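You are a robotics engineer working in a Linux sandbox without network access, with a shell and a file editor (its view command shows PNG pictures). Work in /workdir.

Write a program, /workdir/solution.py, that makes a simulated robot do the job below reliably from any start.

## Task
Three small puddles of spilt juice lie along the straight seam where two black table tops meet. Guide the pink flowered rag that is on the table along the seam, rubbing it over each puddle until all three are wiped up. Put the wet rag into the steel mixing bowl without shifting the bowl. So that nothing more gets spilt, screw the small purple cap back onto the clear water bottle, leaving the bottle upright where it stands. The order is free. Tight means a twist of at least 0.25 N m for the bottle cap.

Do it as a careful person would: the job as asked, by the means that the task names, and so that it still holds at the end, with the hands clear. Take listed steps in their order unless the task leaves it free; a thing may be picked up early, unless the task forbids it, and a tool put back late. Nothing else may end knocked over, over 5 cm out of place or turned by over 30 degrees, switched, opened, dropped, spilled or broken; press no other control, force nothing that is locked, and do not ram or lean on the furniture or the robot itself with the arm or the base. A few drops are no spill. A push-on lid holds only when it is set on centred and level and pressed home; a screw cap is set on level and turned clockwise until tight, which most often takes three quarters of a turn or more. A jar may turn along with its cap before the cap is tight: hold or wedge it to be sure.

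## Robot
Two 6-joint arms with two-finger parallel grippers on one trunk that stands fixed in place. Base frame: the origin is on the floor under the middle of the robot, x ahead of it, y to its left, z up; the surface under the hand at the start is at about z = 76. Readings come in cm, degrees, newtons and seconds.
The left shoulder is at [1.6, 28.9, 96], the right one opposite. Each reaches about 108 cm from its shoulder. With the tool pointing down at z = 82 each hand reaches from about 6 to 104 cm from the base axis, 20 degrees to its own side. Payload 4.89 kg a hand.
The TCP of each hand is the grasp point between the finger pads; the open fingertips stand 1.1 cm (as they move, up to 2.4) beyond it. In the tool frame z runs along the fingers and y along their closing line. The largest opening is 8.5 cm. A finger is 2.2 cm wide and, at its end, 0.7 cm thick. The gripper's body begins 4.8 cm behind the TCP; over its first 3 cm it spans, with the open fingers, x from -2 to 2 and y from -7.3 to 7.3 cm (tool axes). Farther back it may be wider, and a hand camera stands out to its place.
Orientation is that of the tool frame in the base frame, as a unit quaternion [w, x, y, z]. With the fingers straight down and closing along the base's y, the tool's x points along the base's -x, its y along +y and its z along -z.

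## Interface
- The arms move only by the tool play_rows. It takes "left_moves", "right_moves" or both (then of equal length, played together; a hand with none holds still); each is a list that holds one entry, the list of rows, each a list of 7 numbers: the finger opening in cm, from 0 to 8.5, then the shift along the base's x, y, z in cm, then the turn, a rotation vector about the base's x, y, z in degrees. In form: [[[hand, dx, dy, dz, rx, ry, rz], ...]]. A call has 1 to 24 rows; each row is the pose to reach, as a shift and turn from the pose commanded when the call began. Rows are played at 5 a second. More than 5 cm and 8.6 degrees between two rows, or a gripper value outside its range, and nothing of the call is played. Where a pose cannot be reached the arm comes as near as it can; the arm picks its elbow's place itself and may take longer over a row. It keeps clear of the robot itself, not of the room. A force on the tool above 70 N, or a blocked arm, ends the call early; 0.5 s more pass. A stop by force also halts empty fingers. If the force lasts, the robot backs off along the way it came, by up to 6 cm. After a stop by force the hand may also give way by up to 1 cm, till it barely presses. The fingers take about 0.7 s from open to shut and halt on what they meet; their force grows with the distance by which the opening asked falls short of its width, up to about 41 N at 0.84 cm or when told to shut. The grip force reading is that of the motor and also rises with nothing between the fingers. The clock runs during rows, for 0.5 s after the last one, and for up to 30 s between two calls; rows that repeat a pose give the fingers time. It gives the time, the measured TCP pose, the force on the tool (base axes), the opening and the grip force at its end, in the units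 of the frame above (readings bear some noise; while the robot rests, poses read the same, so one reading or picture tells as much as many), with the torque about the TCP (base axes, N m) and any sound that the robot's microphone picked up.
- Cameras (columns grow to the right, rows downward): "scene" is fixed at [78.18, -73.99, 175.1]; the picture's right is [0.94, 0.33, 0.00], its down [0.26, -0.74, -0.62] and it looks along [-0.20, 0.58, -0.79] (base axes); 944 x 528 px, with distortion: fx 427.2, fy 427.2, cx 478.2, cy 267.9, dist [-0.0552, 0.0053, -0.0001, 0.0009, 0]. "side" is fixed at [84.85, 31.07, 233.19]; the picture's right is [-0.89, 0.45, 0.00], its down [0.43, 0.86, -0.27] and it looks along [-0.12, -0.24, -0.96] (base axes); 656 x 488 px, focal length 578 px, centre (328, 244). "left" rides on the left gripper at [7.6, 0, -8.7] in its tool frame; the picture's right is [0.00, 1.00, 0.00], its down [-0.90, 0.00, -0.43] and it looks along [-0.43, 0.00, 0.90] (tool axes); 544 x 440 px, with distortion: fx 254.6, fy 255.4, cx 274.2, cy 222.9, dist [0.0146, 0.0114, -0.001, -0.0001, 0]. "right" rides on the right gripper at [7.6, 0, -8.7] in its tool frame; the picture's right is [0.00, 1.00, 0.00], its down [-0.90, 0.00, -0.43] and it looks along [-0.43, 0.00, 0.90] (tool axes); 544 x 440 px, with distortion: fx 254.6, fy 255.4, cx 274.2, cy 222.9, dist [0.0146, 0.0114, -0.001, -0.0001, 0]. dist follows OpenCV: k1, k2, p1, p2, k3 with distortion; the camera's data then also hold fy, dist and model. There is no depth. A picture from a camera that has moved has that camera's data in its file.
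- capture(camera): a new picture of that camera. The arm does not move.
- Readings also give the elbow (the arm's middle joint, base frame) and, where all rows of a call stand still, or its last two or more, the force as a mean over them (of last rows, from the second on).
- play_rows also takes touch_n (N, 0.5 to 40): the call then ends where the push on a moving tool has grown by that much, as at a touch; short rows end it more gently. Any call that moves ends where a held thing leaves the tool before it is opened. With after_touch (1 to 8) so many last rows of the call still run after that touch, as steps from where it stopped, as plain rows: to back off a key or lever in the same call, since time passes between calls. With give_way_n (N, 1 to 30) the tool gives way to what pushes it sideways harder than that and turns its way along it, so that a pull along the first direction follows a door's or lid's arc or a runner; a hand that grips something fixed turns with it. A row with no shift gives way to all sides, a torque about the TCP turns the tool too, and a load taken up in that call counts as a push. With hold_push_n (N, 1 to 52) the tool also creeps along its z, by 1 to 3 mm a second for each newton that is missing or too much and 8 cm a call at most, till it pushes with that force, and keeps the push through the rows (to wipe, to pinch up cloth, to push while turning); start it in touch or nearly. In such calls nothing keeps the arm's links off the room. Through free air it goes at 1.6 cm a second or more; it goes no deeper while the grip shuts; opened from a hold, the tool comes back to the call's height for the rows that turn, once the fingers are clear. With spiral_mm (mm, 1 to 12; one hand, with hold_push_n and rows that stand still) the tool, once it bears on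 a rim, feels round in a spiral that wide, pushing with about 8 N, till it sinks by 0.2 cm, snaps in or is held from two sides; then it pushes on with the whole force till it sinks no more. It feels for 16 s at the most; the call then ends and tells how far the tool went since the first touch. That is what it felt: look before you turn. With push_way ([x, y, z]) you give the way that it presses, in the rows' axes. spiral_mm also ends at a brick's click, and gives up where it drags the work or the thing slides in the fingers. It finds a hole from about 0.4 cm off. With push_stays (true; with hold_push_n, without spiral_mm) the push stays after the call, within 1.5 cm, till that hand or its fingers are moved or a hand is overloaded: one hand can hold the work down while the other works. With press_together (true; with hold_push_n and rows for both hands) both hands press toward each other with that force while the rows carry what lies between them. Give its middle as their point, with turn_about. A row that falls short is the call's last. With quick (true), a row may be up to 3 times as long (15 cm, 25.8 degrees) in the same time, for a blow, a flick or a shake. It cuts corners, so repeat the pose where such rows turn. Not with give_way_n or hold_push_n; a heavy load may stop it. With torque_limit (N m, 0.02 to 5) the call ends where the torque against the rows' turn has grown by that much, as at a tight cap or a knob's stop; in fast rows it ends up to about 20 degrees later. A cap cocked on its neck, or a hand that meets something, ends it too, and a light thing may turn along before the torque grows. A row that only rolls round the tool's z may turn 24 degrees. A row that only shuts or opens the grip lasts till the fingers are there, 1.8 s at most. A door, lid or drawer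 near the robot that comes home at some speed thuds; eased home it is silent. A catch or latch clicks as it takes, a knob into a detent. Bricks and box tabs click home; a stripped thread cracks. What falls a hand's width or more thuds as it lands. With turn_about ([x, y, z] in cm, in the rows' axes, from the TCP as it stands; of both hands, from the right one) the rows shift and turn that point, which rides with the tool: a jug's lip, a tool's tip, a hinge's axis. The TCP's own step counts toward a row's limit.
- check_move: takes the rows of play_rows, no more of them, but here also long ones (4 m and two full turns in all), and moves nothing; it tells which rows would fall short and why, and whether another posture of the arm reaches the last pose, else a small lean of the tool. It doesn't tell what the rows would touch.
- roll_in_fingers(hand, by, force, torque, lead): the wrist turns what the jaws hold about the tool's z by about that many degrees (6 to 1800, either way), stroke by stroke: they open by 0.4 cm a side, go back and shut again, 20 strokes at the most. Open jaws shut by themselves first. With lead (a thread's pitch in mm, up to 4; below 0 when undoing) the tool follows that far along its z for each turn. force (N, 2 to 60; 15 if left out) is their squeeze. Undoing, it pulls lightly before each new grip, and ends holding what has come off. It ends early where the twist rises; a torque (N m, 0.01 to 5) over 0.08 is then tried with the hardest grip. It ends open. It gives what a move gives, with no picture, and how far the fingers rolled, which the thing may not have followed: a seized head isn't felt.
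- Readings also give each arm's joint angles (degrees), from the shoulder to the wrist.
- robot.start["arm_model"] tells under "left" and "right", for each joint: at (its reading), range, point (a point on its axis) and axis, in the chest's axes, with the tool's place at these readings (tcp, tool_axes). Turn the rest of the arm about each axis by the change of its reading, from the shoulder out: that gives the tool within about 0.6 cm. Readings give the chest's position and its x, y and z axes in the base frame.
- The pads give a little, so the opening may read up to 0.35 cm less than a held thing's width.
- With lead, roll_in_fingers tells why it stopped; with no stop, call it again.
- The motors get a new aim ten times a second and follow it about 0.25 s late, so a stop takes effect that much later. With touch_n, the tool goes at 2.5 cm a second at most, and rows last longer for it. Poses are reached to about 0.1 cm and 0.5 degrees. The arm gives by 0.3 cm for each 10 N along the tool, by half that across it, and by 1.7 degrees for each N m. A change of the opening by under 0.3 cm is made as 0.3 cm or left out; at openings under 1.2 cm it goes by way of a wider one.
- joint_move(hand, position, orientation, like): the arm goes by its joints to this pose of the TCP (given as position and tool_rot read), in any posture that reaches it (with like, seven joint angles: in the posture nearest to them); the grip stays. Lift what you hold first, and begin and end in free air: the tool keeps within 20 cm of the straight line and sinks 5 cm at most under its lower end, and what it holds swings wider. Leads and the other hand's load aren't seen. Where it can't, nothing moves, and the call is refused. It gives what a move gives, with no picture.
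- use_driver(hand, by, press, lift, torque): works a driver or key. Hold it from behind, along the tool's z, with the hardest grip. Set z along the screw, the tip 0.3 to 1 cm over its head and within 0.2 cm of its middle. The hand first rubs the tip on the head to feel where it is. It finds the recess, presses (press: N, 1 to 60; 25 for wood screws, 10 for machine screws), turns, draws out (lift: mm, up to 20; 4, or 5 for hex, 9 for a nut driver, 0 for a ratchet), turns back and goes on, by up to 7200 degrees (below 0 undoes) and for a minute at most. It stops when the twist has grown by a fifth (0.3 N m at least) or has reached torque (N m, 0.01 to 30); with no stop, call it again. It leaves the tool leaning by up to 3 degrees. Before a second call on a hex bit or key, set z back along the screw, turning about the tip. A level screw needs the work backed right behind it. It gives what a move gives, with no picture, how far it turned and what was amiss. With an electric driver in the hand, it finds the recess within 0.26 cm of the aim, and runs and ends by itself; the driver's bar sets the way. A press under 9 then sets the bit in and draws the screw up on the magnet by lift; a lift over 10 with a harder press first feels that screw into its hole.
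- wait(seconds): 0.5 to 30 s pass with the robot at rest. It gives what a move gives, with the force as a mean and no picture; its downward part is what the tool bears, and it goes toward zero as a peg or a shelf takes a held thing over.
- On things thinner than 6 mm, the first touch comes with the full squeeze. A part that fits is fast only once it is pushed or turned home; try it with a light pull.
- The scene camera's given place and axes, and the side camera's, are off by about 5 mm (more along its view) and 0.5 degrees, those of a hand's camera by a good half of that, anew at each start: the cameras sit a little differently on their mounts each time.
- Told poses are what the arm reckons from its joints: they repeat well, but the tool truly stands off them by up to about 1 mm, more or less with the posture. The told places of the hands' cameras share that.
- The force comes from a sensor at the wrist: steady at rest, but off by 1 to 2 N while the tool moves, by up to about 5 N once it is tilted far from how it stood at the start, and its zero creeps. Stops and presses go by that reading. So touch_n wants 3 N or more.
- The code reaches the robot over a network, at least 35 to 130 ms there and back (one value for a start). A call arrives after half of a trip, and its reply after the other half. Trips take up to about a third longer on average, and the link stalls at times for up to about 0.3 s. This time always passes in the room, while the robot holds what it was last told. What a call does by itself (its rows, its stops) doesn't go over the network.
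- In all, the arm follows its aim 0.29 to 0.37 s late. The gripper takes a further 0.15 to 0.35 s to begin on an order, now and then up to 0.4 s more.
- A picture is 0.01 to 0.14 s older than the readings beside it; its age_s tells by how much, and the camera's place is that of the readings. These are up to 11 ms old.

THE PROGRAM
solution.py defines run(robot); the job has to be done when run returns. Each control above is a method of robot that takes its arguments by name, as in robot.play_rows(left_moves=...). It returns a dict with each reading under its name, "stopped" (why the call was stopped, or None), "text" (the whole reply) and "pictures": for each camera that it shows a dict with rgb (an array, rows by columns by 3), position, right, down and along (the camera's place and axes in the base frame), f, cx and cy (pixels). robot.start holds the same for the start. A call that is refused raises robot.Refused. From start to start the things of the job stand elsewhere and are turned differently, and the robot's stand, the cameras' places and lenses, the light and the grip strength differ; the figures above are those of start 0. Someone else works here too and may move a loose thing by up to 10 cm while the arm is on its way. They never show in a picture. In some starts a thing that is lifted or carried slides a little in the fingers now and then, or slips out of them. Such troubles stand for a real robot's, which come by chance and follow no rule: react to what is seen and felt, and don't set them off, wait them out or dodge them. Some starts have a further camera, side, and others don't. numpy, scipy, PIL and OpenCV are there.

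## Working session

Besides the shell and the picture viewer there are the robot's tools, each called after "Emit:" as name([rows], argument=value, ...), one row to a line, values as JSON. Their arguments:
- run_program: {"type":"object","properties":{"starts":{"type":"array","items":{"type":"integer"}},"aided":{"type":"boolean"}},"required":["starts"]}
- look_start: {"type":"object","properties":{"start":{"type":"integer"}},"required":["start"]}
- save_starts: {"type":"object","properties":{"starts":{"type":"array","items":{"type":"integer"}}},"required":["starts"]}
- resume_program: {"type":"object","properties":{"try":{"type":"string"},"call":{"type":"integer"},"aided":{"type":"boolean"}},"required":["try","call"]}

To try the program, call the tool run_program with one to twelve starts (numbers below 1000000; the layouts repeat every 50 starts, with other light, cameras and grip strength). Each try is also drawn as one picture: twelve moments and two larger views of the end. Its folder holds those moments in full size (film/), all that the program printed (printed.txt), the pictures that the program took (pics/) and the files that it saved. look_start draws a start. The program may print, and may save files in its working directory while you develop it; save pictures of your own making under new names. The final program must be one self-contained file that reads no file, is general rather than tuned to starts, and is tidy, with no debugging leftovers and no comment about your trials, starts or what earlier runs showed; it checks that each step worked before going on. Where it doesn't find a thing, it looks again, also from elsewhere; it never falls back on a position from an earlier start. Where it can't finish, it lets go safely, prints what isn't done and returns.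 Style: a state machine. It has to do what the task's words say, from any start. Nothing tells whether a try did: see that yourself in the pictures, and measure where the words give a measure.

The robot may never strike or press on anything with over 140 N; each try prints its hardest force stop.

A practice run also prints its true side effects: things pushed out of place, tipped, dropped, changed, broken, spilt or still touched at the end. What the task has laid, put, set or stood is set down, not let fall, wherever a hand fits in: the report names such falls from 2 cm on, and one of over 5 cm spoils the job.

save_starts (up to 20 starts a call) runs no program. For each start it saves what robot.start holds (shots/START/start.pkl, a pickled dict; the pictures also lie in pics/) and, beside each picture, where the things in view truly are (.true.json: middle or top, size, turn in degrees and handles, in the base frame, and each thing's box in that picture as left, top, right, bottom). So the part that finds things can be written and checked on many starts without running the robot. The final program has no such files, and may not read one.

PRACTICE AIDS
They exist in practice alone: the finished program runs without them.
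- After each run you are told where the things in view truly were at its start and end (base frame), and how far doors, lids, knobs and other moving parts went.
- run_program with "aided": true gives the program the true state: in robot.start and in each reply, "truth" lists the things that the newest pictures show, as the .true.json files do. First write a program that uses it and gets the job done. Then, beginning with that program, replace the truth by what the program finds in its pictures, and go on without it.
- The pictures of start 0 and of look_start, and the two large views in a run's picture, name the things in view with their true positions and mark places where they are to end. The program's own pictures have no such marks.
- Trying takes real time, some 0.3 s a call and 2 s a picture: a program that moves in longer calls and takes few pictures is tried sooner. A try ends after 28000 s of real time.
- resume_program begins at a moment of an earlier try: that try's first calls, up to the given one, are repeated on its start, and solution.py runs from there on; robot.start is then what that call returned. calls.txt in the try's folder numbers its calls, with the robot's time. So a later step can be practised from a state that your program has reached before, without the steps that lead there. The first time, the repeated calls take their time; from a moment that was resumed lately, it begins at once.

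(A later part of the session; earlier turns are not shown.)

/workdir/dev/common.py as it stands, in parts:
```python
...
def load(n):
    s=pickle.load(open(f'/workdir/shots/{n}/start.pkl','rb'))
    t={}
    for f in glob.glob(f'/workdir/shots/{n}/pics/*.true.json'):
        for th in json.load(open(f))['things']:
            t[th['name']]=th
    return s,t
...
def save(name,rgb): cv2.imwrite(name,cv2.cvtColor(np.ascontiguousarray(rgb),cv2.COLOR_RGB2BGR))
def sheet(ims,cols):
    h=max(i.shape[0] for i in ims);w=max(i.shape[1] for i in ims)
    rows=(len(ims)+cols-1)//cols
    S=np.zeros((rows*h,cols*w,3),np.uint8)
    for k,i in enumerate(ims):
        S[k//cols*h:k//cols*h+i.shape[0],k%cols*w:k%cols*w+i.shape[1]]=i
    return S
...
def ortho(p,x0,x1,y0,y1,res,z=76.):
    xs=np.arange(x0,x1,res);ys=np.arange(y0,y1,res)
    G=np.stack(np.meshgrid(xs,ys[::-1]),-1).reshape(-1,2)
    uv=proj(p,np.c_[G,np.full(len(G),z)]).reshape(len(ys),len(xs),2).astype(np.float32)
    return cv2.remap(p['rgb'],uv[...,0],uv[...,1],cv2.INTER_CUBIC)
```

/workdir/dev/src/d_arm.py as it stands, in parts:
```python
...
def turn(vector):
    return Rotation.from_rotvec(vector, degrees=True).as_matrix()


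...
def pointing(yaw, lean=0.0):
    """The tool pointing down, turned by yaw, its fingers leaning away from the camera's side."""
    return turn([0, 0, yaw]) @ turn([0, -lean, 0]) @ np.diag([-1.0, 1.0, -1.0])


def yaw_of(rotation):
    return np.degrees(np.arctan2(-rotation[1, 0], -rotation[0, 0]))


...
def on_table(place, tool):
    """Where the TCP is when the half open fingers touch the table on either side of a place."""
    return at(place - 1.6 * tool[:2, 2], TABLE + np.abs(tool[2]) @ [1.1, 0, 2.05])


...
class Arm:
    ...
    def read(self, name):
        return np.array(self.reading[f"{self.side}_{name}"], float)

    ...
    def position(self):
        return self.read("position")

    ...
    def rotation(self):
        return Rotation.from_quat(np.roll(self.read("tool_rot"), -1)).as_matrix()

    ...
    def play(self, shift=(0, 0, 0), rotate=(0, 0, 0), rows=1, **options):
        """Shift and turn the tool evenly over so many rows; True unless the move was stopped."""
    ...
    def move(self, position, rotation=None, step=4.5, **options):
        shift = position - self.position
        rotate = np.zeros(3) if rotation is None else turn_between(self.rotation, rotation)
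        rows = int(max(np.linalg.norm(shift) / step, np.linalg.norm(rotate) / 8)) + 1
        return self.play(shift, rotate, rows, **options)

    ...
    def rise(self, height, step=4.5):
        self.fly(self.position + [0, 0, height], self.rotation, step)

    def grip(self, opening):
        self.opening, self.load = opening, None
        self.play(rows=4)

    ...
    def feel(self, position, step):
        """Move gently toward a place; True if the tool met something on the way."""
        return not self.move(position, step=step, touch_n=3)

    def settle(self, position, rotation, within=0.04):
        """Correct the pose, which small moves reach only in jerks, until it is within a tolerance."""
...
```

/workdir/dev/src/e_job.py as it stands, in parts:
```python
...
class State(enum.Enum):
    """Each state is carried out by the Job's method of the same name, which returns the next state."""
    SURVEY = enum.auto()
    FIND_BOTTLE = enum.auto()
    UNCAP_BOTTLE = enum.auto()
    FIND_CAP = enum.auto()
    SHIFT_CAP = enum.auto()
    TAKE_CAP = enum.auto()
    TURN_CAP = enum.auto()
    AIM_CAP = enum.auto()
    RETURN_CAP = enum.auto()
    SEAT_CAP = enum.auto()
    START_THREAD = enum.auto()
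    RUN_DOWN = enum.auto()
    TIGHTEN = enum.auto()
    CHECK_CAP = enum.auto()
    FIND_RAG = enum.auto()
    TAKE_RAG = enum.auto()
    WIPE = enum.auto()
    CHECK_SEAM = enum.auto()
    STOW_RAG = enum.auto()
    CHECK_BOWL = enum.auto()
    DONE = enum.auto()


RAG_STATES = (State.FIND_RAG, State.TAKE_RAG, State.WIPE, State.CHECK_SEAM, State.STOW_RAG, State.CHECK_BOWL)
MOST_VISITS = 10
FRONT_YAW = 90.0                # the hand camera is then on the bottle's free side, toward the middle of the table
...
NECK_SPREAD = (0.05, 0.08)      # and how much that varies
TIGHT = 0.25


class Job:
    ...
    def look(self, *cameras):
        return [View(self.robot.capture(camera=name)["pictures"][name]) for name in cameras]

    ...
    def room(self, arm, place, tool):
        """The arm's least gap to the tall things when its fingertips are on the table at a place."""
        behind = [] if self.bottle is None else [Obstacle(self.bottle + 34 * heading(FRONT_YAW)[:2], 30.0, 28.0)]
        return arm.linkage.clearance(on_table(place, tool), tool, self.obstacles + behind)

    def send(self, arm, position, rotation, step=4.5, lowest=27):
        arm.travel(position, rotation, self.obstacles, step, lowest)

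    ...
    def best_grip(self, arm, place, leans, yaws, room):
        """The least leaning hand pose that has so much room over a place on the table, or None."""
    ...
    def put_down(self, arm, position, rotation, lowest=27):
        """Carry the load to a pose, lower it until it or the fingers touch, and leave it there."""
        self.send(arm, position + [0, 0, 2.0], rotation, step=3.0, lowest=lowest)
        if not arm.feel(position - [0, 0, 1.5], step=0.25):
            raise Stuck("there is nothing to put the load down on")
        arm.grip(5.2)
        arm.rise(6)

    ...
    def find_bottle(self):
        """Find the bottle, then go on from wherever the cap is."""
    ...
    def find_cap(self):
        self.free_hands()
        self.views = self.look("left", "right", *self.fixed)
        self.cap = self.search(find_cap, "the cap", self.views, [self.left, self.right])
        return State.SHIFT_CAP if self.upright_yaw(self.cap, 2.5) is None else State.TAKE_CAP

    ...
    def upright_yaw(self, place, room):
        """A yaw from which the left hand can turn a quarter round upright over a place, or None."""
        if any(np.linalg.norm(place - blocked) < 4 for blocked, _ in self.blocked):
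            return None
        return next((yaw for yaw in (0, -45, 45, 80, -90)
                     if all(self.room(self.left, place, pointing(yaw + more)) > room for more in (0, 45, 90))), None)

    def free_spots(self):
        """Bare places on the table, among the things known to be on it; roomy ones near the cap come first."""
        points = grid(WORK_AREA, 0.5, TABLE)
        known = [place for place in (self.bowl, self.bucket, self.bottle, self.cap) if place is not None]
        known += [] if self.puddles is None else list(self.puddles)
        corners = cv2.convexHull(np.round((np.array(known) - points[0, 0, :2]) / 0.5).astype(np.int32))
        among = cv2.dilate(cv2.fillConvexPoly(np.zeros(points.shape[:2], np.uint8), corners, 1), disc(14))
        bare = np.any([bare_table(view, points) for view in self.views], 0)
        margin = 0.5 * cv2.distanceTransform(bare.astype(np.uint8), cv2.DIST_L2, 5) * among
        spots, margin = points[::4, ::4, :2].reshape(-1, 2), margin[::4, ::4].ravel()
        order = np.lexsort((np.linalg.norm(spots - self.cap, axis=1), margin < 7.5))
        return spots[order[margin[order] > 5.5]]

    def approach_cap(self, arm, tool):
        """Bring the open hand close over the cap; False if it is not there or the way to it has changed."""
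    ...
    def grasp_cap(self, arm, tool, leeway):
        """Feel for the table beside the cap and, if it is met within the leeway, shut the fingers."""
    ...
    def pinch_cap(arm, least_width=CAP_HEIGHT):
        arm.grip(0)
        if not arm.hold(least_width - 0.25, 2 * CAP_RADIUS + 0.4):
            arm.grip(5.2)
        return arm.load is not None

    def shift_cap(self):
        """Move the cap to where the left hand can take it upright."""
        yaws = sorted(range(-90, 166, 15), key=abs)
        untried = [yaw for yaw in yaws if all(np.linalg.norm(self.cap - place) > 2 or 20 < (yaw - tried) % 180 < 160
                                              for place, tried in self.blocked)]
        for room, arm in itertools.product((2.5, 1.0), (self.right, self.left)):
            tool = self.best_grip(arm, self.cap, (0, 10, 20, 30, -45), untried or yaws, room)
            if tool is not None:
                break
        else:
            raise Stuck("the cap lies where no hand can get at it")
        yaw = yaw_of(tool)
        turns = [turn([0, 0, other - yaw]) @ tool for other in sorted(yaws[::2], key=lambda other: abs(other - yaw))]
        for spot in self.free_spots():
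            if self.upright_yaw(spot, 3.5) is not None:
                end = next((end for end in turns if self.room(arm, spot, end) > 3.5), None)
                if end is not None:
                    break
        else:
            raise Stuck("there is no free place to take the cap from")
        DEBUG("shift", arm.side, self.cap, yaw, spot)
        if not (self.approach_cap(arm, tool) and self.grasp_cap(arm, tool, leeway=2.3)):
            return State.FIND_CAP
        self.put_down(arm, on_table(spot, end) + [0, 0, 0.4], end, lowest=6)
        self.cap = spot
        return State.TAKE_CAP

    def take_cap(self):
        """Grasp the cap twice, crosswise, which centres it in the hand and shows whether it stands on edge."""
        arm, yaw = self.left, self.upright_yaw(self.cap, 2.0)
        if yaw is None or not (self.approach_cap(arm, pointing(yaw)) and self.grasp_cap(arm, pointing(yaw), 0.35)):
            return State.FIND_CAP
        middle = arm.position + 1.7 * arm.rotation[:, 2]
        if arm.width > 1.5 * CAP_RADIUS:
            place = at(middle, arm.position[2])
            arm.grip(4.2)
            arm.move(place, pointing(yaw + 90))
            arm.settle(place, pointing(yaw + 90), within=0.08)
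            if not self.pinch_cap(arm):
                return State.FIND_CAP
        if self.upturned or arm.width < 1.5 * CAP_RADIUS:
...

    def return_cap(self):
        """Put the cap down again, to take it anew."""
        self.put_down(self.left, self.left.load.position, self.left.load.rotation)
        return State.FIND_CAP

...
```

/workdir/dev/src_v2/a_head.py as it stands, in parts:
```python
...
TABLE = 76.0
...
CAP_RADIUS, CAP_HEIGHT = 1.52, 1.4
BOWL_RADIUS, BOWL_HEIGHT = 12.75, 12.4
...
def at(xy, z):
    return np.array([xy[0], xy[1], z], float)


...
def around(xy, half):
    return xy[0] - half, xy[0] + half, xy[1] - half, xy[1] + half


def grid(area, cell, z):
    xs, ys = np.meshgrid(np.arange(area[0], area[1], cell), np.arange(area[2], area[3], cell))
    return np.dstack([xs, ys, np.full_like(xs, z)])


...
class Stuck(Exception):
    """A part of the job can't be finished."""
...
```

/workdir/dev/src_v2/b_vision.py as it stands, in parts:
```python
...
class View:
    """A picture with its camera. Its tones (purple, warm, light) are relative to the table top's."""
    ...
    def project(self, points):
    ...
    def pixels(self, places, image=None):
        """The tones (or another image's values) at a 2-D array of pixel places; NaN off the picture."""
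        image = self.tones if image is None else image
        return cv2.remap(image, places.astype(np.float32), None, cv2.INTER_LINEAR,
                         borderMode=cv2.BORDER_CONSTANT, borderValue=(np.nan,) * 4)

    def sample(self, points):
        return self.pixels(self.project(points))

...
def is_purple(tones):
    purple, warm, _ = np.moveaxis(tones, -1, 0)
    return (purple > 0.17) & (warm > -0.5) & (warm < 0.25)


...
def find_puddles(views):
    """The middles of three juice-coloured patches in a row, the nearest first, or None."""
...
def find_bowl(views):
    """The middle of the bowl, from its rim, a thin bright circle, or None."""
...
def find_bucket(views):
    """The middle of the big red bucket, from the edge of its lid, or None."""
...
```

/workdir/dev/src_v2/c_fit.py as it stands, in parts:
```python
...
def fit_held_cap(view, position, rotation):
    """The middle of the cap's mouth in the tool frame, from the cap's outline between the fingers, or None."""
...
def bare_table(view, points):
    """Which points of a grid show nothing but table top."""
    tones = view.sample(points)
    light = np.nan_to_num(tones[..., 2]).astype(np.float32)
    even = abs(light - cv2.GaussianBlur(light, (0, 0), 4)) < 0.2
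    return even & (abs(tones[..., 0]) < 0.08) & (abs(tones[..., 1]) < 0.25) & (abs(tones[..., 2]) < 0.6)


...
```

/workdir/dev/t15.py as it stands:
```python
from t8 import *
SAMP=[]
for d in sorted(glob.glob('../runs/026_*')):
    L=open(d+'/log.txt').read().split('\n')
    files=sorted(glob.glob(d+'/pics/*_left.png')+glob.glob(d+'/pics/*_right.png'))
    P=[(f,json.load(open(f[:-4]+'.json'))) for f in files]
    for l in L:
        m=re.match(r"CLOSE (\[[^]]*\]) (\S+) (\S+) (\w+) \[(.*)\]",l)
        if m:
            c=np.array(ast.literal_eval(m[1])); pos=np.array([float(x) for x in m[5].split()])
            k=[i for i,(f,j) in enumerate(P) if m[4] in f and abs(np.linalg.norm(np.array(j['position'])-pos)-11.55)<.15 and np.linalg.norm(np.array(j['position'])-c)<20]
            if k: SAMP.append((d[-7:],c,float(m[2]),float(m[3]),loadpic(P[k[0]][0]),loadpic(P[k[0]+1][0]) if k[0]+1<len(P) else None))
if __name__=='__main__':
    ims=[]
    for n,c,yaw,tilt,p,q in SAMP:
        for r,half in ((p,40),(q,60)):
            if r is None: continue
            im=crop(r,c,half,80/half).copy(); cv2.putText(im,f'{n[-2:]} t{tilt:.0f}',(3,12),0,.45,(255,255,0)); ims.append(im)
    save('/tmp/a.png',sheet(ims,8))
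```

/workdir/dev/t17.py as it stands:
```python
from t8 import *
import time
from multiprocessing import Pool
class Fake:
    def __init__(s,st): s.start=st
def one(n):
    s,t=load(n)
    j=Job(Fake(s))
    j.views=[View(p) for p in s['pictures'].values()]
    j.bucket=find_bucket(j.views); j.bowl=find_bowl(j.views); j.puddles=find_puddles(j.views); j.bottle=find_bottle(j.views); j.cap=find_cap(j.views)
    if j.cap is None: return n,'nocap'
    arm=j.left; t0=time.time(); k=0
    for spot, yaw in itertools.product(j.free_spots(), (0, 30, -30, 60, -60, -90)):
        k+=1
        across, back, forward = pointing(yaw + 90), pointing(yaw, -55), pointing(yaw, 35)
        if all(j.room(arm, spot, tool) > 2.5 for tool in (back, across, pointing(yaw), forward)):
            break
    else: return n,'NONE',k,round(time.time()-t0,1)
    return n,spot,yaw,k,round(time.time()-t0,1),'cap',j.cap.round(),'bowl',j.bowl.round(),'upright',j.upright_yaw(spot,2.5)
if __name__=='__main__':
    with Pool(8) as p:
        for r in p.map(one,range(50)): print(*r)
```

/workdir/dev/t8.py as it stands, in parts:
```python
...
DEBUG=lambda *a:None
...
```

```bash
cd /workdir/dev; cat > t18.py <<'P'
from t17 import *
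n=int(sys.argv[1])
s,t=load(n)
j=Job(Fake(s))
j.views=[View(p) for p in s['pictures'].values()]
j.bucket=find_bucket(j.views); j.bowl=find_bowl(j.views); j.puddles=find_puddles(j.views); j.bottle=find_bottle(j.views); j.cap=find_cap(j.views)
sp=j.free_spots()
im=ortho(s['pictures'].get('side',s['pictures']['scene']),20,120,-85,75,0.2)
for q in sp: cv2.circle(im,(int((q[0]-20)/.2),int((75-q[1])/.2)),2,(0,255,0),-1)
save('/tmp/a.png',im)
print(j.left.linkage.limits, j.left.linkage.home)
for arm in (j.left,j.right):
  for spot in ([57,20],[50,15],[62,14],[70,8],[80,-10],[80,-22],[50,-24],[60,-24]):
    spot=np.array(spot,float)
    print(arm.side,spot)
    for l in (-55,-45,0,35):
        print('   ',l,[round(float(j.room(arm,spot,pointing(y,l))),1) for y in range(-180,180,30)])
P
python3 t18.py 0
```

```text
[[-170.  170.]
 [ -95.  112.]
 [   2.  164.]
 [ -66.  273.]
 [-170.  170.]
 [-175.  175.]] [18.5  -3.53 81.11 77.6  89.97 18.53]
left [57. 20.]
    -55 [-inf, 4.4, 2.7, -2.5, -0.2, 1.2, -2.9, -6.6, -10.1, -15.6, -7.9, -0.1]
    -45 [-inf, 4.1, 5.0, 1.2, 2.9, 1.0, -2.9, -5.6, -9.5, -12.5, -7.7, 0.3]
    0 [-inf, -5.2, -5.2, -5.2, -5.2, -5.2, -5.2, -5.2, -5.2, -5.2, -5.2, -5.2]
    35 [-inf, -6.7, -8.2, -9.4, -6.5, 0.7, 1.1, 1.8, 2.6, 2.8, 1.8, -1.1]
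left [50. 15.]
    -55 [-inf, 4.7, 4.7, -3.0, -4.1, 1.4, -2.5, -7.8, -9.2, -10.2, 0.6, 2.5]
    -45 [-inf, 6.8, 5.5, -0.0, -1.0, 3.0, -3.3, -6.9, -7.4, -7.7, 0.9, 6.6]
    0 [-inf, -2.3, -2.3, -2.3, -2.3, -2.3, -2.3, -2.3, -2.3, -2.3, -2.3, -2.3]
    35 [-inf, -6.4, -6.1, -4.4, 1.7, 5.7, 6.8, 8.1, 6.6, 1.6, 0.4, 1.4]
left [62. 14.]
    -55 [-inf, 4.0, -3.9, -5.2, -2.0, 2.2, -1.1, -4.3, -9.4, -13.9, -7.2, -1.8]
    -45 [-inf, 4.1, -1.5, -3.2, -0.2, 4.1, 0.6, -3.5, -7.8, -11.5, -6.8, -3.1]
    0 [-inf, -5.2, -5.2, -5.2, -5.2, -5.2, -5.2, -5.2, -5.2, -5.2, -5.2, -5.2]
    35 [-inf, -4.4, -7.9, -9.3, -8.7, -4.7, -0.9, 3.2, -0.3, -2.6, 1.3, 4.2]
left [70.  8.]
    -55 [-inf, -4.7, -6.7, -5.5, -inf, -inf, -inf, -3.3, -6.1, -15.4, -14.3, -6.8]
    -45 [-inf, -3.4, -5.2, -4.1, 0.8, -inf, -3.4, -0.8, -5.5, -12.5, -13.4, -6.6]
    0 [-inf, 1.8, 1.7, 1.8, 1.7, 1.7, 1.7, -0.3, -2.1, -0.9, 1.7, 1.7]
    35 [-inf, 0.4, -4.0, -10.0, -11.4, -6.0, 0.7, -2.2, -6.3, -3.4, 1.0, 2.7]
left [ 80. -10.]
    -55 [-inf, -6.4, -inf, -inf, -inf, -inf, -inf, -inf, -4.5, -4.3, -1.2, -inf]
    -45 [-inf, -5.2, -inf, -inf, -inf, -inf, -inf, -inf, -2.9, -1.8, -0.7, -inf]
    0 [-inf, 2.9, 1.5, 0.4, 1.1, -1.9, -3.6, -2.7, 0.7, 0.4, 1.1, -inf]
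    35 [-inf, -inf, -0.4, 1.1, -0.6, -3.5, -8.1, -5.1, -inf, -inf, -inf, -inf]
left [ 80. -22.]
    -55 [-inf, -inf, -inf, -inf, -inf, -inf, -inf, -inf, -inf, 0.9, -6.0, -inf]
    -45 [-inf, -inf, -inf, -inf, -inf, -inf, -inf, -inf, -inf, 0.4, -3.5, -inf]
    0 [-inf, -inf, -inf, -inf, -inf, -inf, -inf, -inf, -inf, -inf, -inf, -inf]
    35 [-inf, -inf, -inf, 2.0, -1.7, -5.5, -2.5, -inf, -inf, -inf, -inf, -inf]
left [ 50. -24.]
    -55 [-inf, 4.4, -inf, -inf, -inf, -inf, -inf, -8.4, -8.6, -6.7, -3.8, -inf]
    -45 [-inf, 3.0, 3.1, -inf, -inf, -inf, -inf, -7.1, -7.1, -6.1, -4.0, -inf]
    0 [-inf, -3.6, -3.6, -3.6, -2.9, -3.3, -1.9, -0.9, -0.9, -0.9, -2.9, -inf]
    35 [-inf, -9.0, -9.5, -5.2, -4.1, -1.6, 1.7, 4.2, 4.8, -inf, -inf, -inf]
left [ 60. -24.]
    -55 [-inf, -1.4, -inf, -inf, -inf, -inf, -inf, -inf, -8.6, -8.6, -8.6, -inf]
    -45 [-inf, -1.3, -inf, -inf, -inf, -inf, -inf, -8.1, -8.0, -7.1, -8.1, -inf]
    0 [-inf, -5.9, -4.4, -4.4, -4.4, -5.9, -6.9, -5.9, -4.4, -4.4, -4.4, -inf]
    35 [-inf, -7.7, -8.7, -9.5, -8.5, -7.7, -5.7, -2.3, 0.4, -inf, -inf, -inf]
right [57. 20.]
    -55 [2.7, -inf, -5.8, -5.9, -0.3, 4.7, -inf, -inf, -inf, -inf, -7.9, -0.1]
    -45 [2.5, -inf, -3.8, -1.4, 2.9, 5.9, -inf, -inf, -inf, -inf, -7.7, 0.3]
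    0 [2.1, -inf, 0.0, -1.6, -0.4, 2.9, 2.1, 2.8, 4.9, 5.2, 5.2, 3.1]
    35 [2.7, -inf, -inf, -inf, -6.5, 0.7, 2.3, 0.2, 0.3, 2.3, 5.3, 5.8]
right [50. 15.]
    -55 [4.2, -inf, 2.5, -3.0, -4.1, 1.4, 4.7, -inf, -inf, -inf, 0.6, 4.7]
    -45 [6.8, -inf, 0.6, -1.1, -1.0, 3.0, 6.8, 3.3, -inf, -7.7, 0.9, 6.6]
    0 [7.8, -inf, 4.5, 4.2, 6.4, 8.0, 7.8, 8.8, 7.9, 5.1, 4.5, 6.6]
    35 [7.2, -inf, -3.4, -4.4, 1.7, 6.8, 6.4, 3.0, 1.1, 1.6, 0.4, 4.7]
right [62. 14.]
    -55 [0.1, -inf, -5.6, -5.2, -2.0, 4.7, -inf, -inf, -inf, -inf, -7.2, 4.1]
    -45 [-1.8, -inf, -3.5, -3.2, -0.2, 4.8, -inf, -inf, -inf, -inf, -5.2, 4.1]
    0 [5.9, -inf, 7.3, 5.2, 5.5, 6.5, 5.9, 5.8, 2.6, 1.6, 3.4, 6.5]
    35 [6.9, -inf, -inf, -3.5, -2.4, 4.6, 1.1, 0.0, -0.3, -2.6, 1.3, 4.9]
right [70.  8.]
    -55 [-7.9, -inf, -7.7, -5.5, 0.8, -inf, -inf, -inf, -inf, -inf, -2.2, -3.1]
    -45 [-3.3, -inf, -5.2, -4.1, 0.8, 3.1, -inf, -inf, -inf, -inf, 0.8, -0.2]
    0 [2.9, -inf, 4.7, 4.7, 3.2, 2.2, 2.9, -0.3, -2.1, -0.9, 2.5, 2.2]
    35 [-inf, -inf, -inf, 5.7, 4.3, 3.2, 0.7, -2.2, -6.3, -3.4, 1.0, 2.7]
right [ 80. -10.]
    -55 [-8.5, -6.5, -1.1, 1.7, 4.7, -inf, -inf, -inf, -inf, -inf, -0.7, -6.6]
    -45 [-5.9, -5.2, -1.1, 1.2, 4.8, -inf, -inf, -inf, -inf, 2.1, -0.7, -4.4]
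    0 [2.9, 2.9, 1.5, 0.4, 1.1, -1.9, -3.6, -2.7, 0.7, 0.4, 1.1, 2.9]
    35 [-inf, -inf, -inf, 1.5, -0.6, -3.5, -8.1, -5.1, -0.8, 0.8, 3.9, 7.2]
right [ 80. -22.]
    -55 [-inf, 1.6, 4.5, 4.7, 4.7, -inf, -inf, -inf, -inf, 1.9, -4.4, -7.4]
    -45 [-inf, 1.6, 3.9, 6.8, 6.8, -inf, -inf, -inf, -inf, 1.8, -2.9, -4.7]
    0 [5.5, 4.0, 3.0, 3.8, 0.4, -1.3, 0.0, 3.4, 3.0, 3.8, 5.5, 5.5]
    35 [-inf, -inf, 3.9, 2.0, -1.7, -5.5, -2.5, 1.9, 3.5, 6.6, 8.4, 8.4]
right [ 50. -24.]
    -55 [2.3, 3.3, 4.7, 3.7, 1.6, -2.3, -5.1, -8.4, -8.6, -6.7, -3.8, -0.1]
    -45 [2.3, 3.0, 3.1, 2.7, 0.7, -2.8, -5.0, -7.1, -7.1, -6.1, -4.0, -0.9]
    0 [-3.4, -3.6, -3.6, -3.6, -2.9, -3.3, -1.9, -0.9, -0.9, -0.9, -2.9, -3.3]
    35 [-inf, -9.0, -9.5, -5.2, -4.1, -1.6, 1.7, 4.2, 4.8, 3.1, -0.2, -3.2]
right [ 60. -24.]
    -55 [-inf, -0.7, 0.6, 1.8, 0.6, -0.7, -4.3, -7.9, -8.6, -8.6, -8.6, -7.8]
    -45 [-4.9, -1.3, -0.1, 0.1, -0.1, -1.4, -5.0, -8.1, -8.0, -7.1, -8.1, -8.0]
    0 [-inf, -5.9, -4.4, -4.4, -4.4, -5.9, -6.9, -5.9, -4.4, -4.4, -4.4, -5.9]
    35 [-inf, -7.7, -8.7, -9.5, -8.5, -7.7, -5.7, -2.3, 0.4, 1.7, 0.3, -2.4]
```

View /tmp/a.png

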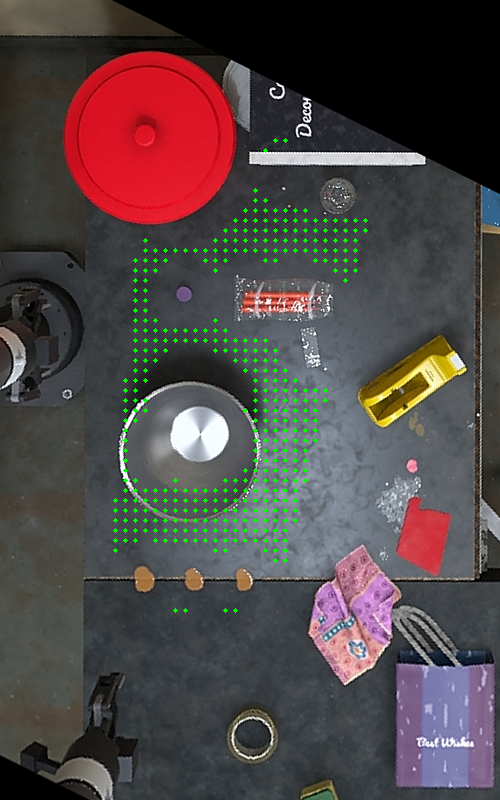

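```bash
cd /workdir/dev; python3 - <<'P'
def sub(path, old, new, count=1):
    s=open(path).read()
    assert s.count(old)==count, (path, old, s.count(old))
    open(path,'w').write(s.replace(old,new))
e='src/e_job.py'
sub(e,'''    def free_spots(self):''','''    def rolling_hand(self, place, room):
        """An arm and a yaw at which it can lean to both sides over a place, or None."""
        for yaw, arm in itertools.product((-30, 150, 0, -60, 30, 120, 60, -90, 90), (self.right, self.left)):
            if all(self.room(arm, place, pointing(yaw, lean)) > room for lean in (LEAN_BACK, LEAN_BACK + 90, 0)):
                return arm, yaw
        return None

    def free_spots(self):''')
sub(e,'''        bare = np.any([bare_table(view, points) for view in self.views], 0)
''','''        bare = np.any([bare_table(view, points) for view in self.views], 0)
        bare |= np.linalg.norm(points[..., :2] - self.cap, axis=-1) < 2 * CAP_RADIUS
        bare &= np.linalg.norm(points[..., :2] - self.bowl, axis=-1) > BOWL_RADIUS
''')
sub(e,'''TIGHT = 0.25
''','''LEAN_BACK = -55.0               # how far a hand leans to begin rolling the cap over
TIGHT = 0.25
''')
s=open(e).read()
a=s.index('    def shift_cap(self'); b=s.index('    def return_cap(self')
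s=s[:a]+'''    def shift_cap(self):
        """Move the cap to where there is room to roll it over or, if it lies on its mouth, to take it upright."""
        yaws = sorted(range(-90, 166, 15), key=abs)
        untried = [yaw for yaw in yaws if all(np.linalg.norm(self.cap - place) > 2 or 20 < (yaw - tried) % 180 < 160
                                              for place, tried in self.blocked)]
        for room, arm in itertools.product((2.5, 1.0), (self.right, self.left)):
            tool = self.best_grip(arm, self.cap, (0, 10, 20, 30, -45), untried or yaws, room)
            if tool is not None:
                break
        else:
            raise Stuck("the cap lies where no hand can get at it")
        if not self.approach_cap(arm, tool):
            return State.FIND_CAP
        yaw, next_step = yaw_of(tool), self.rolling_hand if self.upturned else self.upright_yaw
        turns = [turn([0, 0, other - yaw]) @ tool for other in sorted(yaws[::2], key=lambda other: abs(other - yaw))]
        for spot in self.free_spots():
            if next_step(spot, 3.5) is not None:
                end = next((end for end in turns if self.room(arm, spot, end) > 3.5), None)
                if end is not None:
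                    break
        else:
            raise Stuck("there is no free place for the cap")
        DEBUG("shift", arm.side, self.cap, yaw, spot, self.upturned)
        if not self.grasp_cap(arm, tool, leeway=2.3):
            return State.FIND_CAP
        self.put_down(arm, on_table(spot, end) + [0, 0, 0.4], end, lowest=6)
        self.cap = spot
        return State.ROLL_CAP if self.upturned else State.TAKE_CAP

    def roll_cap(self):
        """Roll the cap from its top onto its mouth, in two quarter turns, by leaning the hand that holds it."""
        place = self.cap
        arm, yaw = self.rolling_hand(place, 3.0)
        back, forward = pointing(yaw, LEAN_BACK), pointing(yaw, LEAN_BACK + 90)
        DEBUG("roll", arm.side, place, yaw)
        if not self.approach_cap(arm, back):
            return State.FIND_CAP
        for height in (CAP_HEIGHT / 2, CAP_RADIUS):
            self.send(arm, on_table(self.cap, back) + [0, 0, 5], back, lowest=6)
            if not self.grasp_cap(arm, back, leeway=1.0):
                break
            held = (at(self.cap, TABLE + height) - arm.position) @ arm.rotation
            self.put_down(arm, at(place - forward[:2] @ held, on_table(place, forward)[2] + 0.4), forward, lowest=6)
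            self.cap = place
        self.send(arm, at(place, TABLE + 27), pointing(yaw), lowest=6)
        return State.FIND_CAP

    def take_cap(self):
        """Grasp the cap twice, crosswise, which centres it in the hand and shows whether it stands on edge."""
        arm, yaw = self.left, self.upright_yaw(self.cap, 2.0)
        if yaw is None or not self.approach_cap(arm, pointing(yaw)):
            return State.FIND_CAP
        if self.upturned:
            return State.SHIFT_CAP
        if not self.grasp_cap(arm, pointing(yaw), leeway=0.35):
            return State.FIND_CAP
        middle = arm.position + 1.7 * arm.rotation[:, 2]
        if arm.width > 1.5 * CAP_RADIUS:
            place = at(middle, arm.position[2])
            arm.grip(4.2)
            arm.move(place, pointing(yaw + 90))
            arm.settle(place, pointing(yaw + 90), within=0.08)
            if not self.pinch_cap(arm):
                return State.FIND_CAP
        if arm.width < 1.5 * CAP_RADIUS:
            return State.TIP_CAP
        self.mouth = np.array([(middle - arm.position) @ arm.rotation[:, 0], 0, arm.position[2] - self.table])
        self.mouth_seen = fit_held_cap(*self.look("left"), arm.position, arm.rotation)
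        if self.mouth_seen is None:
            return State.RETURN_CAP
        arm.rise(4, step=2.0)
        return State.AIM_CAP

    def tip_cap(self):
        """Lay down a cap that stands on edge between the fingers, by pushing on its upper half as they open."""
        arm = self.left
        arm.grip(2.4)
        arm.play((0, 0, 2.0), rows=2)
        arm.play(0.5 * arm.rotation[:, 1])
        arm.grip(6.0)
        arm.play(3.6 * arm.rotation[:, 1], rows=12)
        return State.FIND_CAP

'''+s[b:]
s=s.replace('''    TAKE_CAP = enum.auto()
    TURN_CAP = enum.auto()
''','''    ROLL_CAP = enum.auto()
    TAKE_CAP = enum.auto()
    TIP_CAP = enum.auto()
''')
open(e,'w').write(s)
P
cat > t17.py <<'P'
from t8 import *
import time
from multiprocessing import Pool
class Fake:
    def __init__(s,st): s.start=st
def mk(n):
    s,t=load(n)
    j=Job(Fake(s))
    j.views=[View(p) for p in s['pictures'].values()]
    j.bucket=find_bucket(j.views); j.bowl=find_bowl(j.views); j.puddles=find_puddles(j.views); j.bottle=find_bottle(j.views); j.cap=find_cap(j.views)
    return j
def one(n):
    j=mk(n)
    if j.cap is None: return n,'nocap'
    out=[n,'cap',j.cap.round(),'bowl',j.bowl.round()]
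    for f in (j.rolling_hand,j.upright_yaw):
        t0=time.time(); k=0; r=None
        for spot in j.free_spots():
            k+=1; r=f(spot,3.5)
            if r is not None: break
        out+=['|',spot,(r[0].side,r[1]) if isinstance(r,tuple) else r,k,round(time.time()-t0,1)]
    return out
if __name__=='__main__':
    with Pool(2) as p:
        for r in p.imap(one,range(50)): print(*r,flush=True)
P
OMP_NUM_THREADS=1 timeout 560 python3 t17.py
```

```text
0 cap [57. 17.] bowl [ 60. -11.] | [57. 17.] ('right', -30) 1 0.0 | [47.  7.] -90 70 0.5
1 cap [57. 22.] bowl [64. -6.] | [57. 21.] ('right', 150) 1 0.0 | [47. 13.] 0 60 0.4
2 cap [57. 22.] bowl [63. -7.] | [57. 21.] ('right', -30) 2 0.1 | [47. 13.] 0 80 0.5
3 cap [52. 17.] bowl [ 55. -12.] | [53. 17.] ('right', -30) 1 0.0 | [43.  7.] -90 68 0.5
4 cap [57. 22.] bowl [ 70. -11.] | [57. 21.] ('right', -30) 1 0.0 | [57.  9.] -45 83 0.6
5 cap [57. 22.] bowl [ 66. -12.] | [57. 21.] ('right', -30) 1 0.0 | [51. 11.] 0 68 0.5
6 cap [62. 22.] bowl [67.  0.] | [ 49. -15.] ('right', -60) 107 12.9 | [ 49. -13.] 0 102 0.8
7 cap [57. 27.] bowl [57. -4.] | [57. 27.] ('right', -30) 1 0.0 | [49. 21.] -45 54 0.4
8 cap [62. 27.] bowl [65.  0.] | [61. 27.] ('right', 150) 1 0.0 | [55. 21.] -45 53 0.4
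9 cap [63. 27.] bowl [62. -1.] | [63. 25.] ('right', 150) 3 0.2 | [53. 21.] -45 63 0.4
10 cap [62. 17.] bowl [67. -9.] | [55. 17.] ('right', 150) 33 2.5 | [51.  7.] -90 67 0.5
11 cap [57. 17.] bowl [ 50. -14.] | [57. 17.] ('right', -30) 1 0.0 | [63.  5.] -90 82 0.5
12 cap [62. 22.] bowl [59. -2.] | [57. 23.] ('right', -30) 17 1.4 | [85. -1.] 45 76 0.5
13 cap [62. 22.] bowl [70. -9.] | [63. 21.] ('right', 150) 3 0.2 | [55. 13.] 0 72 0.5
14 cap [52. 17.] bowl [ 66. -17.] | [51. 17.] ('right', -30) 1 0.0 | [51.  5.] 0 75 0.5
15 cap [62. 22.] bowl [63.  0.] | [ 85. -11.] ('right', -90) 137 17.6 | [ 49. -17.] 0 142 1.6
16 cap [57. 22.] bowl [ 60. -15.] | [57. 21.] ('right', -30) 2 0.1 | [53. 11.] -45 65 0.4
17 cap [62. 22.] bowl [61. -8.] | [63. 21.] ('right', 150) 2 0.1 | [75. 11.] -90 79 0.5
18 cap [57. 27.] bowl [52.  3.] | [53. 27.] ('right', -30) 17 1.4 | [77.  5.] 45 125 0.9
19 cap [57. 27.] bowl [66. -0.] | [57. 25.] ('right', 150) 3 0.2 | [51. 19.] -45 56 0.3
20 cap [52. 17.] bowl [ 51. -18.] | [51. 17.] ('right', -30) 1 0.0 | [47.  5.] -90 77 0.5
21 cap [62. 22.] bowl [57. -2.] | [59. 23.] ('right', -30) 10 0.8 | [83.  1.] 45 97 0.7
22 cap [57. 27.] bowl [69. -7.] | [57. 27.] ('right', -30) 1 0.0 | [49. 19.] 0 62 0.4
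23 cap [52. 22.] bowl [ 57. -11.] | [51. 23.] ('right', -30) 1 0.0 | [49. 11.] -45 75 0.5
24 cap [57. 17.] bowl [ 59. -12.] | [57. 17.] ('right', -30) 1 0.0 | [47.  7.] -90 68 0.4
25 cap [62. 17.] bowl [ 56. -15.] | [61. 17.] ('right', -30) 1 0.0 | [67.  5.] -90 78 0.5
26 cap [57. 17.] bowl [60. -6.] | [51. 17.] ('right', 0) 16 1.1 | [ 45. -21.] 0 79 0.8
27 cap [57. 27.] bowl [ 64. -10.] | [57. 27.] ('right', -30) 1 0.0 | [51. 19.] 0 63 0.4
28 cap [62. 22.] bowl [59. -1.] | [51. 25.] ('right', 150) 49 3.9 | [85. -1.] 45 109 0.7
29 cap [57. 27.] bowl [64.  3.] | [49. 29.] ('right', 150) 36 2.9 | [49. 21.] -45 47 0.3
30 cap [62. 21.] bowl [ 65. -10.] | [61. 21.] ('right', -30) 1 0.0 | [53. 13.] 0 71 0.4
31 cap [62. 17.] bowl [ 62. -15.] | [63. 17.] ('right', -30) 1 0.0 | [53.  7.] -45 78 0.5
32 cap [57. 22.] bowl [58. -8.] | [57. 21.] ('right', -30) 1 0.0 | [47. 13.] -45 75 0.5
33 cap [52. 22.] bowl [49. -3.] | [51. 21.] ('right', -30) 3 0.2 | [75. -1.] 45 108 0.8
34 cap [62. 17.] bowl [ 67. -18.] | [63. 17.] ('right', -30) 1 0.0 | [57.  7.] 0 72 0.4
35 cap [62. 17.] bowl [70. -9.] | [59. 17.] ('right', 150) 8 0.5 | [53.  7.] -45 72 0.5
36 cap [57. 17.] bowl [ 62. -10.] | [57. 17.] ('right', -30) 1 0.0 | [ 43. -21.] 0 106 0.7
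37 cap [62. 22.] bowl [53. -3.] | [63. 23.] ('right', 150) 1 0.0 | [75. 11.] -90 77 0.5
38 cap [57. 27.] bowl [51.  1.] | [55. 27.] ('right', -30) 2 0.1 | [77.  7.] 45 118 0.9
39 cap [57. 27.] bowl [50.  5.] | [57. 27.] ('right', -30) 1 0.0 | [47. 29.] -45 33 0.2
40 cap [62. 27.] bowl [57.  2.] | [57. 27.] ('right', -30) 19 1.6 | [83.  5.] 45 95 0.7
41 cap [62. 17.] bowl [62. -9.] | [63. 17.] ('right', -30) 1 0.0 | [ 49. -27.] 0 158 3.4
42 cap [57. 22.] bowl [ 66. -12.] | [57. 21.] ('right', -30) 1 0.0 | [51. 11.] 0 84 0.5
43 cap [62. 27.] bowl [59. -5.] | [61. 25.] ('right', 150) 3 0.2 | [55. 19.] -45 62 0.4
44 cap [52. 16.] bowl [ 60. -16.] | [51. 17.] ('right', 0) 1 0.0 | [47.  3.] -45 91 0.6
45 cap [57. 22.] bowl [ 72. -11.] | [57. 23.] ('right', -30) 1 0.0 | [55. 11.] 0 72 0.5
46 cap [57. 27.] bowl [70. -4.] | [57. 27.] ('right', -30) 1 0.0 | [51. 19.] 0 60 0.4
47 cap [57. 27.] bowl [56. -8.] | [57. 27.] ('right', -30) 1 0.0 | [49. 19.] 0 64 0.4
48 cap [62. 22.] bowl [59. -9.] | [61. 21.] ('right', -30) 1 0.0 | [51. 17.] 0 68 0.5
49 cap [57. 27.] bowl [51.  6.] | [71. -5.] ('left', 60) 59 5.5 | [71. -5.] 45 59 0.4
```

```bash
cd /workdir/dev; python3 - <<'P'
e='src/e_job.py'
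s=open(e).read()
a=s.index('    def tip_cap(self'); b=s.index('    def return_cap(self')
s=s[:a]+'''    def tip_cap(self):
        """Lay down a cap that stands on edge between the fingers, by a push on its upper half."""
        arm = self.left
        arm.grip(4.2)
        arm.play((0, 0, 2.0), rows=2)
        arm.feel(arm.position + 2.9 * arm.rotation[:, 1], step=0.3)
        return State.FIND_CAP

'''+s[b:]
s=s.replace('MOST_VISITS = 10','MOST_VISITS = 15')
open(e,'w').write(s)
P
cat t16.py; ls ../runs | tail -22 | tr '\n' ' '; ls ../runs/026_start23/pics | head -20 | tr '\n' ' '; ls ../runs/026_start23/pics | wc -l
```

```text
from t15 import *
import t8
last=[]; t8.DEBUG=lambda *a:last.append(a)
def show(n,c,tilt,p):
    v=View(p); seen=find_cap([v])
    lies_upturned(v,seen if seen is not None else c[:2])
    lean=np.degrees(np.arccos(-np.array(p['along'])[2]))
    print(n,'tilt',tilt,'z',c[2],'look',round(lean),'seen',None if seen is None else (seen-c[:2]).round(2),'ring',round(float(last[-1][1]),3))
for n,c,yaw,tilt,p,q in SAMP: show(n,c,tilt,p)
for k,tilt in ((64,0),(67,0),(70,0),(83,180),(85,180),(89,180)):
    p=loadpic(f'../runs/022_start12/pics/{k:03d}_left.png'); c=find_cap([View(p)])
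    if c is not None and p['position'][2]<100: show(f'022 {k}',np.r_[c,76.7],tilt,p)
for run in sorted(os.path.basename(d) for d in glob.glob('../runs/023_*')+glob.glob('../runs/015_*')):
    for f in sorted(glob.glob(f'../runs/{run}/pics/*_left.png')+glob.glob(f'../runs/{run}/pics/*_right.png')):
        j=json.load(open(f[:-4]+'.json'))
        if 88<j['position'][2]<96:
            p=loadpic(f); c=find_cap([View(p)])
            if c is None: print(f,'NONE'); continue
            lies_upturned(View(p),c); print(round(float(last[-1][1]),2),end=' ')
023_start9 024_start20 024_start21 024_start22 024_start23 024_start24 024_start25 024_start27 024_start28 024_start29 024_start30 024_start32 024_start33 025_start20 026_start20 026_start21 026_start22 026_start23 026_start24 026_start25 026_start27 026_start28 000_left.json 000_left.png 000_right.json 000_right.png 000_scene.json 000_scene.png 000_side.json 000_side.png 003_left.json 003_left.png 004_right.json 004_right.png 005_scene.json 005_scene.png 007_left.json 007_left.png 008_left.json 008_left.png 009_right.json 009_right.png 52
```

```bash
cd /workdir/dev; cat t15.py; cat > t19.py <<'P'
from t15 import *
ims=[]
for n,c,yaw,tilt,p,q in SAMP:
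    v=View(p); seen=find_cap([v])
    err=None if seen is None else (seen-c[:2]).round(2)
    pts=grid(around(c,5),0.04,TABLE+.6*CAP_HEIGHT); tones=v.sample(pts)
    m=is_purple(tones)
    inner=np.linalg.norm(pts[...,:2]-c[:2],axis=-1)<1.2
    print(n,c,tilt,err,np.nanpercentile(tones[inner],[10,50,90],axis=0).T.round(2).tolist())
    im=np.nan_to_num(v.pixels(v.project(pts),v.rgb)).astype(np.uint8).copy()
    cs=cv2.findContours(m.astype(np.uint8),cv2.RETR_LIST,cv2.CHAIN_APPROX_NONE)[0]
    cv2.drawContours(im,cs,-1,(0,255,0),1)
    cv2.putText(im,f'{n} {tilt} {err}',(3,14),0,.45,(255,255,0)); ims.append(im)
save('/tmp/a.png',sheet(ims,6))
P
python3 t19.py
```

```text
from t8 import *
SAMP=[]
for d in sorted(glob.glob('../runs/026_*')):
    L=open(d+'/log.txt').read().split('\n')
    files=sorted(glob.glob(d+'/pics/*_left.png')+glob.glob(d+'/pics/*_right.png'))
    P=[(f,json.load(open(f[:-4]+'.json'))) for f in files]
    for l in L:
        m=re.match(r"CLOSE (\[[^]]*\]) (\S+) (\S+) (\w+) \[(.*)\]",l)
        if m:
            c=np.array(ast.literal_eval(m[1])); pos=np.array([float(x) for x in m[5].split()])
            k=[i for i,(f,j) in enumerate(P) if m[4] in f and abs(np.linalg.norm(np.array(j['position'])-pos)-11.55)<.15 and np.linalg.norm(np.array(j['position'])-c)<20]
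            if k: SAMP.append((d[-7:],c,float(m[2]),float(m[3]),loadpic(P[k[0]][0]),loadpic(P[k[0]+1][0]) if k[0]+1<len(P) else None))
if __name__=='__main__':
    ims=[]
    for n,c,yaw,tilt,p,q in SAMP:
        for r,half in ((p,40),(q,60)):
            if r is None: continue
            im=crop(r,c,half,80/half).copy(); cv2.putText(im,f'{n[-2:]} t{tilt:.0f}',(3,12),0,.45,(255,255,0)); ims.append(im)
    save('/tmp/a.png',sheet(ims,8))
start20 [52.  17.  76.7] 0.0 [-0.47  0.33] [[0.23, 0.35, 0.37], [-0.09, -0.08, -0.06], [0.24, 0.39, 0.45]]
start21 [62.  22.  76.7] 0.0 [ 0.02 -0.09] [[0.35, 0.37, 0.39], [-0.08, -0.05, -0.03], [0.17, 0.22, 0.31]]
start21 [74.5 32.1 76.7] 180.0 [-0.03  0.02] [[0.33, 0.36, 0.41], [-0.13, -0.09, -0.05], [-0.29, -0.12, -0.02]]
start22 [57.  27.  76.7] 0.0 [-0.16  0.23] [[0.36, 0.4, 0.41], [-0.16, -0.11, -0.09], [0.26, 0.34, 0.4]]
start23 [52.  22.  76.7] 0.0 None [[0.36, 0.45, 0.46], [-0.14, -0.11, -0.09], [0.21, 0.26, 0.31]]
start23 [74.  22.2 78.4] 0.0 None [[0.31, 0.33, 0.35], [-0.08, -0.06, 0.12], [0.07, 0.15, 0.25]]
start23 [58.1 22.9 76.7] 180.0 [0.54 0.18] [[0.25, 0.3, 0.33], [-0.11, -0.08, -0.01], [-0.37, -0.1, 0.08]]
start23 [59.9 23.2 76.7] 180.0 [-1.26 -0.12] [[0.01, 0.25, 0.33], [-0.12, -0.07, -0.01], [-0.36, -0.01, 0.23]]
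start24 [57.  17.  76.7] 0.0 [-0.19 -0.3 ] [[0.35, 0.37, 0.38], [-0.06, -0.05, -0.03], [0.23, 0.28, 0.35]]
start25 [62.  17.  76.7] 0.0 [-0.16 -0.05] [[0.35, 0.36, 0.37], [-0.08, -0.07, -0.06], [0.39, 0.43, 0.46]]
start25 [70.4 14.2 76.7] 180.0 [0.21 0.13] [[0.4, 0.44, 0.47], [-0.19, -0.18, -0.13], [-0.43, -0.22, 0.18]]
start25 [70.5 14.2 76.7] 180.0 [0.11 0.13] [[0.4, 0.44, 0.47], [-0.19, -0.18, -0.13], [-0.44, -0.22, 0.19]]
start25 [70.5 14.2 76.7] 180.0 [0.11 0.13] [[0.4, 0.44, 0.47], [-0.19, -0.18, -0.13], [-0.44, -0.22, 0.19]]
start25 [70.5 14.2 76.7] 180.0 [0.11 0.13] [[0.4, 0.44, 0.47], [-0.19, -0.18, -0.13], [-0.44, -0.22, 0.19]]
start25 [70.5 14.1 76.7] 180.0 [0.11 0.23] [[0.39, 0.44, 0.47], [-0.19, -0.18, -0.13], [-0.43, -0.18, 0.21]]
start25 [70.6 14.  76.7] 180.0 [0.01 0.33] [[0.39, 0.44, 0.47], [-0.19, -0.18, -0.13], [-0.41, -0.15, 0.22]]
start27 [57.  27.  76.7] 0.0 [ 0.05 -0.01] [[0.37, 0.4, 0.41], [-0.15, -0.1, -0.09], [0.25, 0.33, 0.38]]
start28 [62.  22.  76.7] 0.0 [-0.05  0.07] [[0.34, 0.36, 0.38], [-0.08, -0.05, -0.03], [0.22, 0.26, 0.39]]
start28 [68.5 17.1 76.7] 180.0 [0.09 0.09] [[0.14, 0.18, 0.37], [-0.14, -0.12, -0.02], [-1.21, -0.03, 0.22]]
start28 [74.1 29.5 77.6] 90.0 [-0.1   0.42] [[0.1, 0.34, 0.37], [-0.1, -0.07, -0.02], [-0.22, 0.27, 0.46]]
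```

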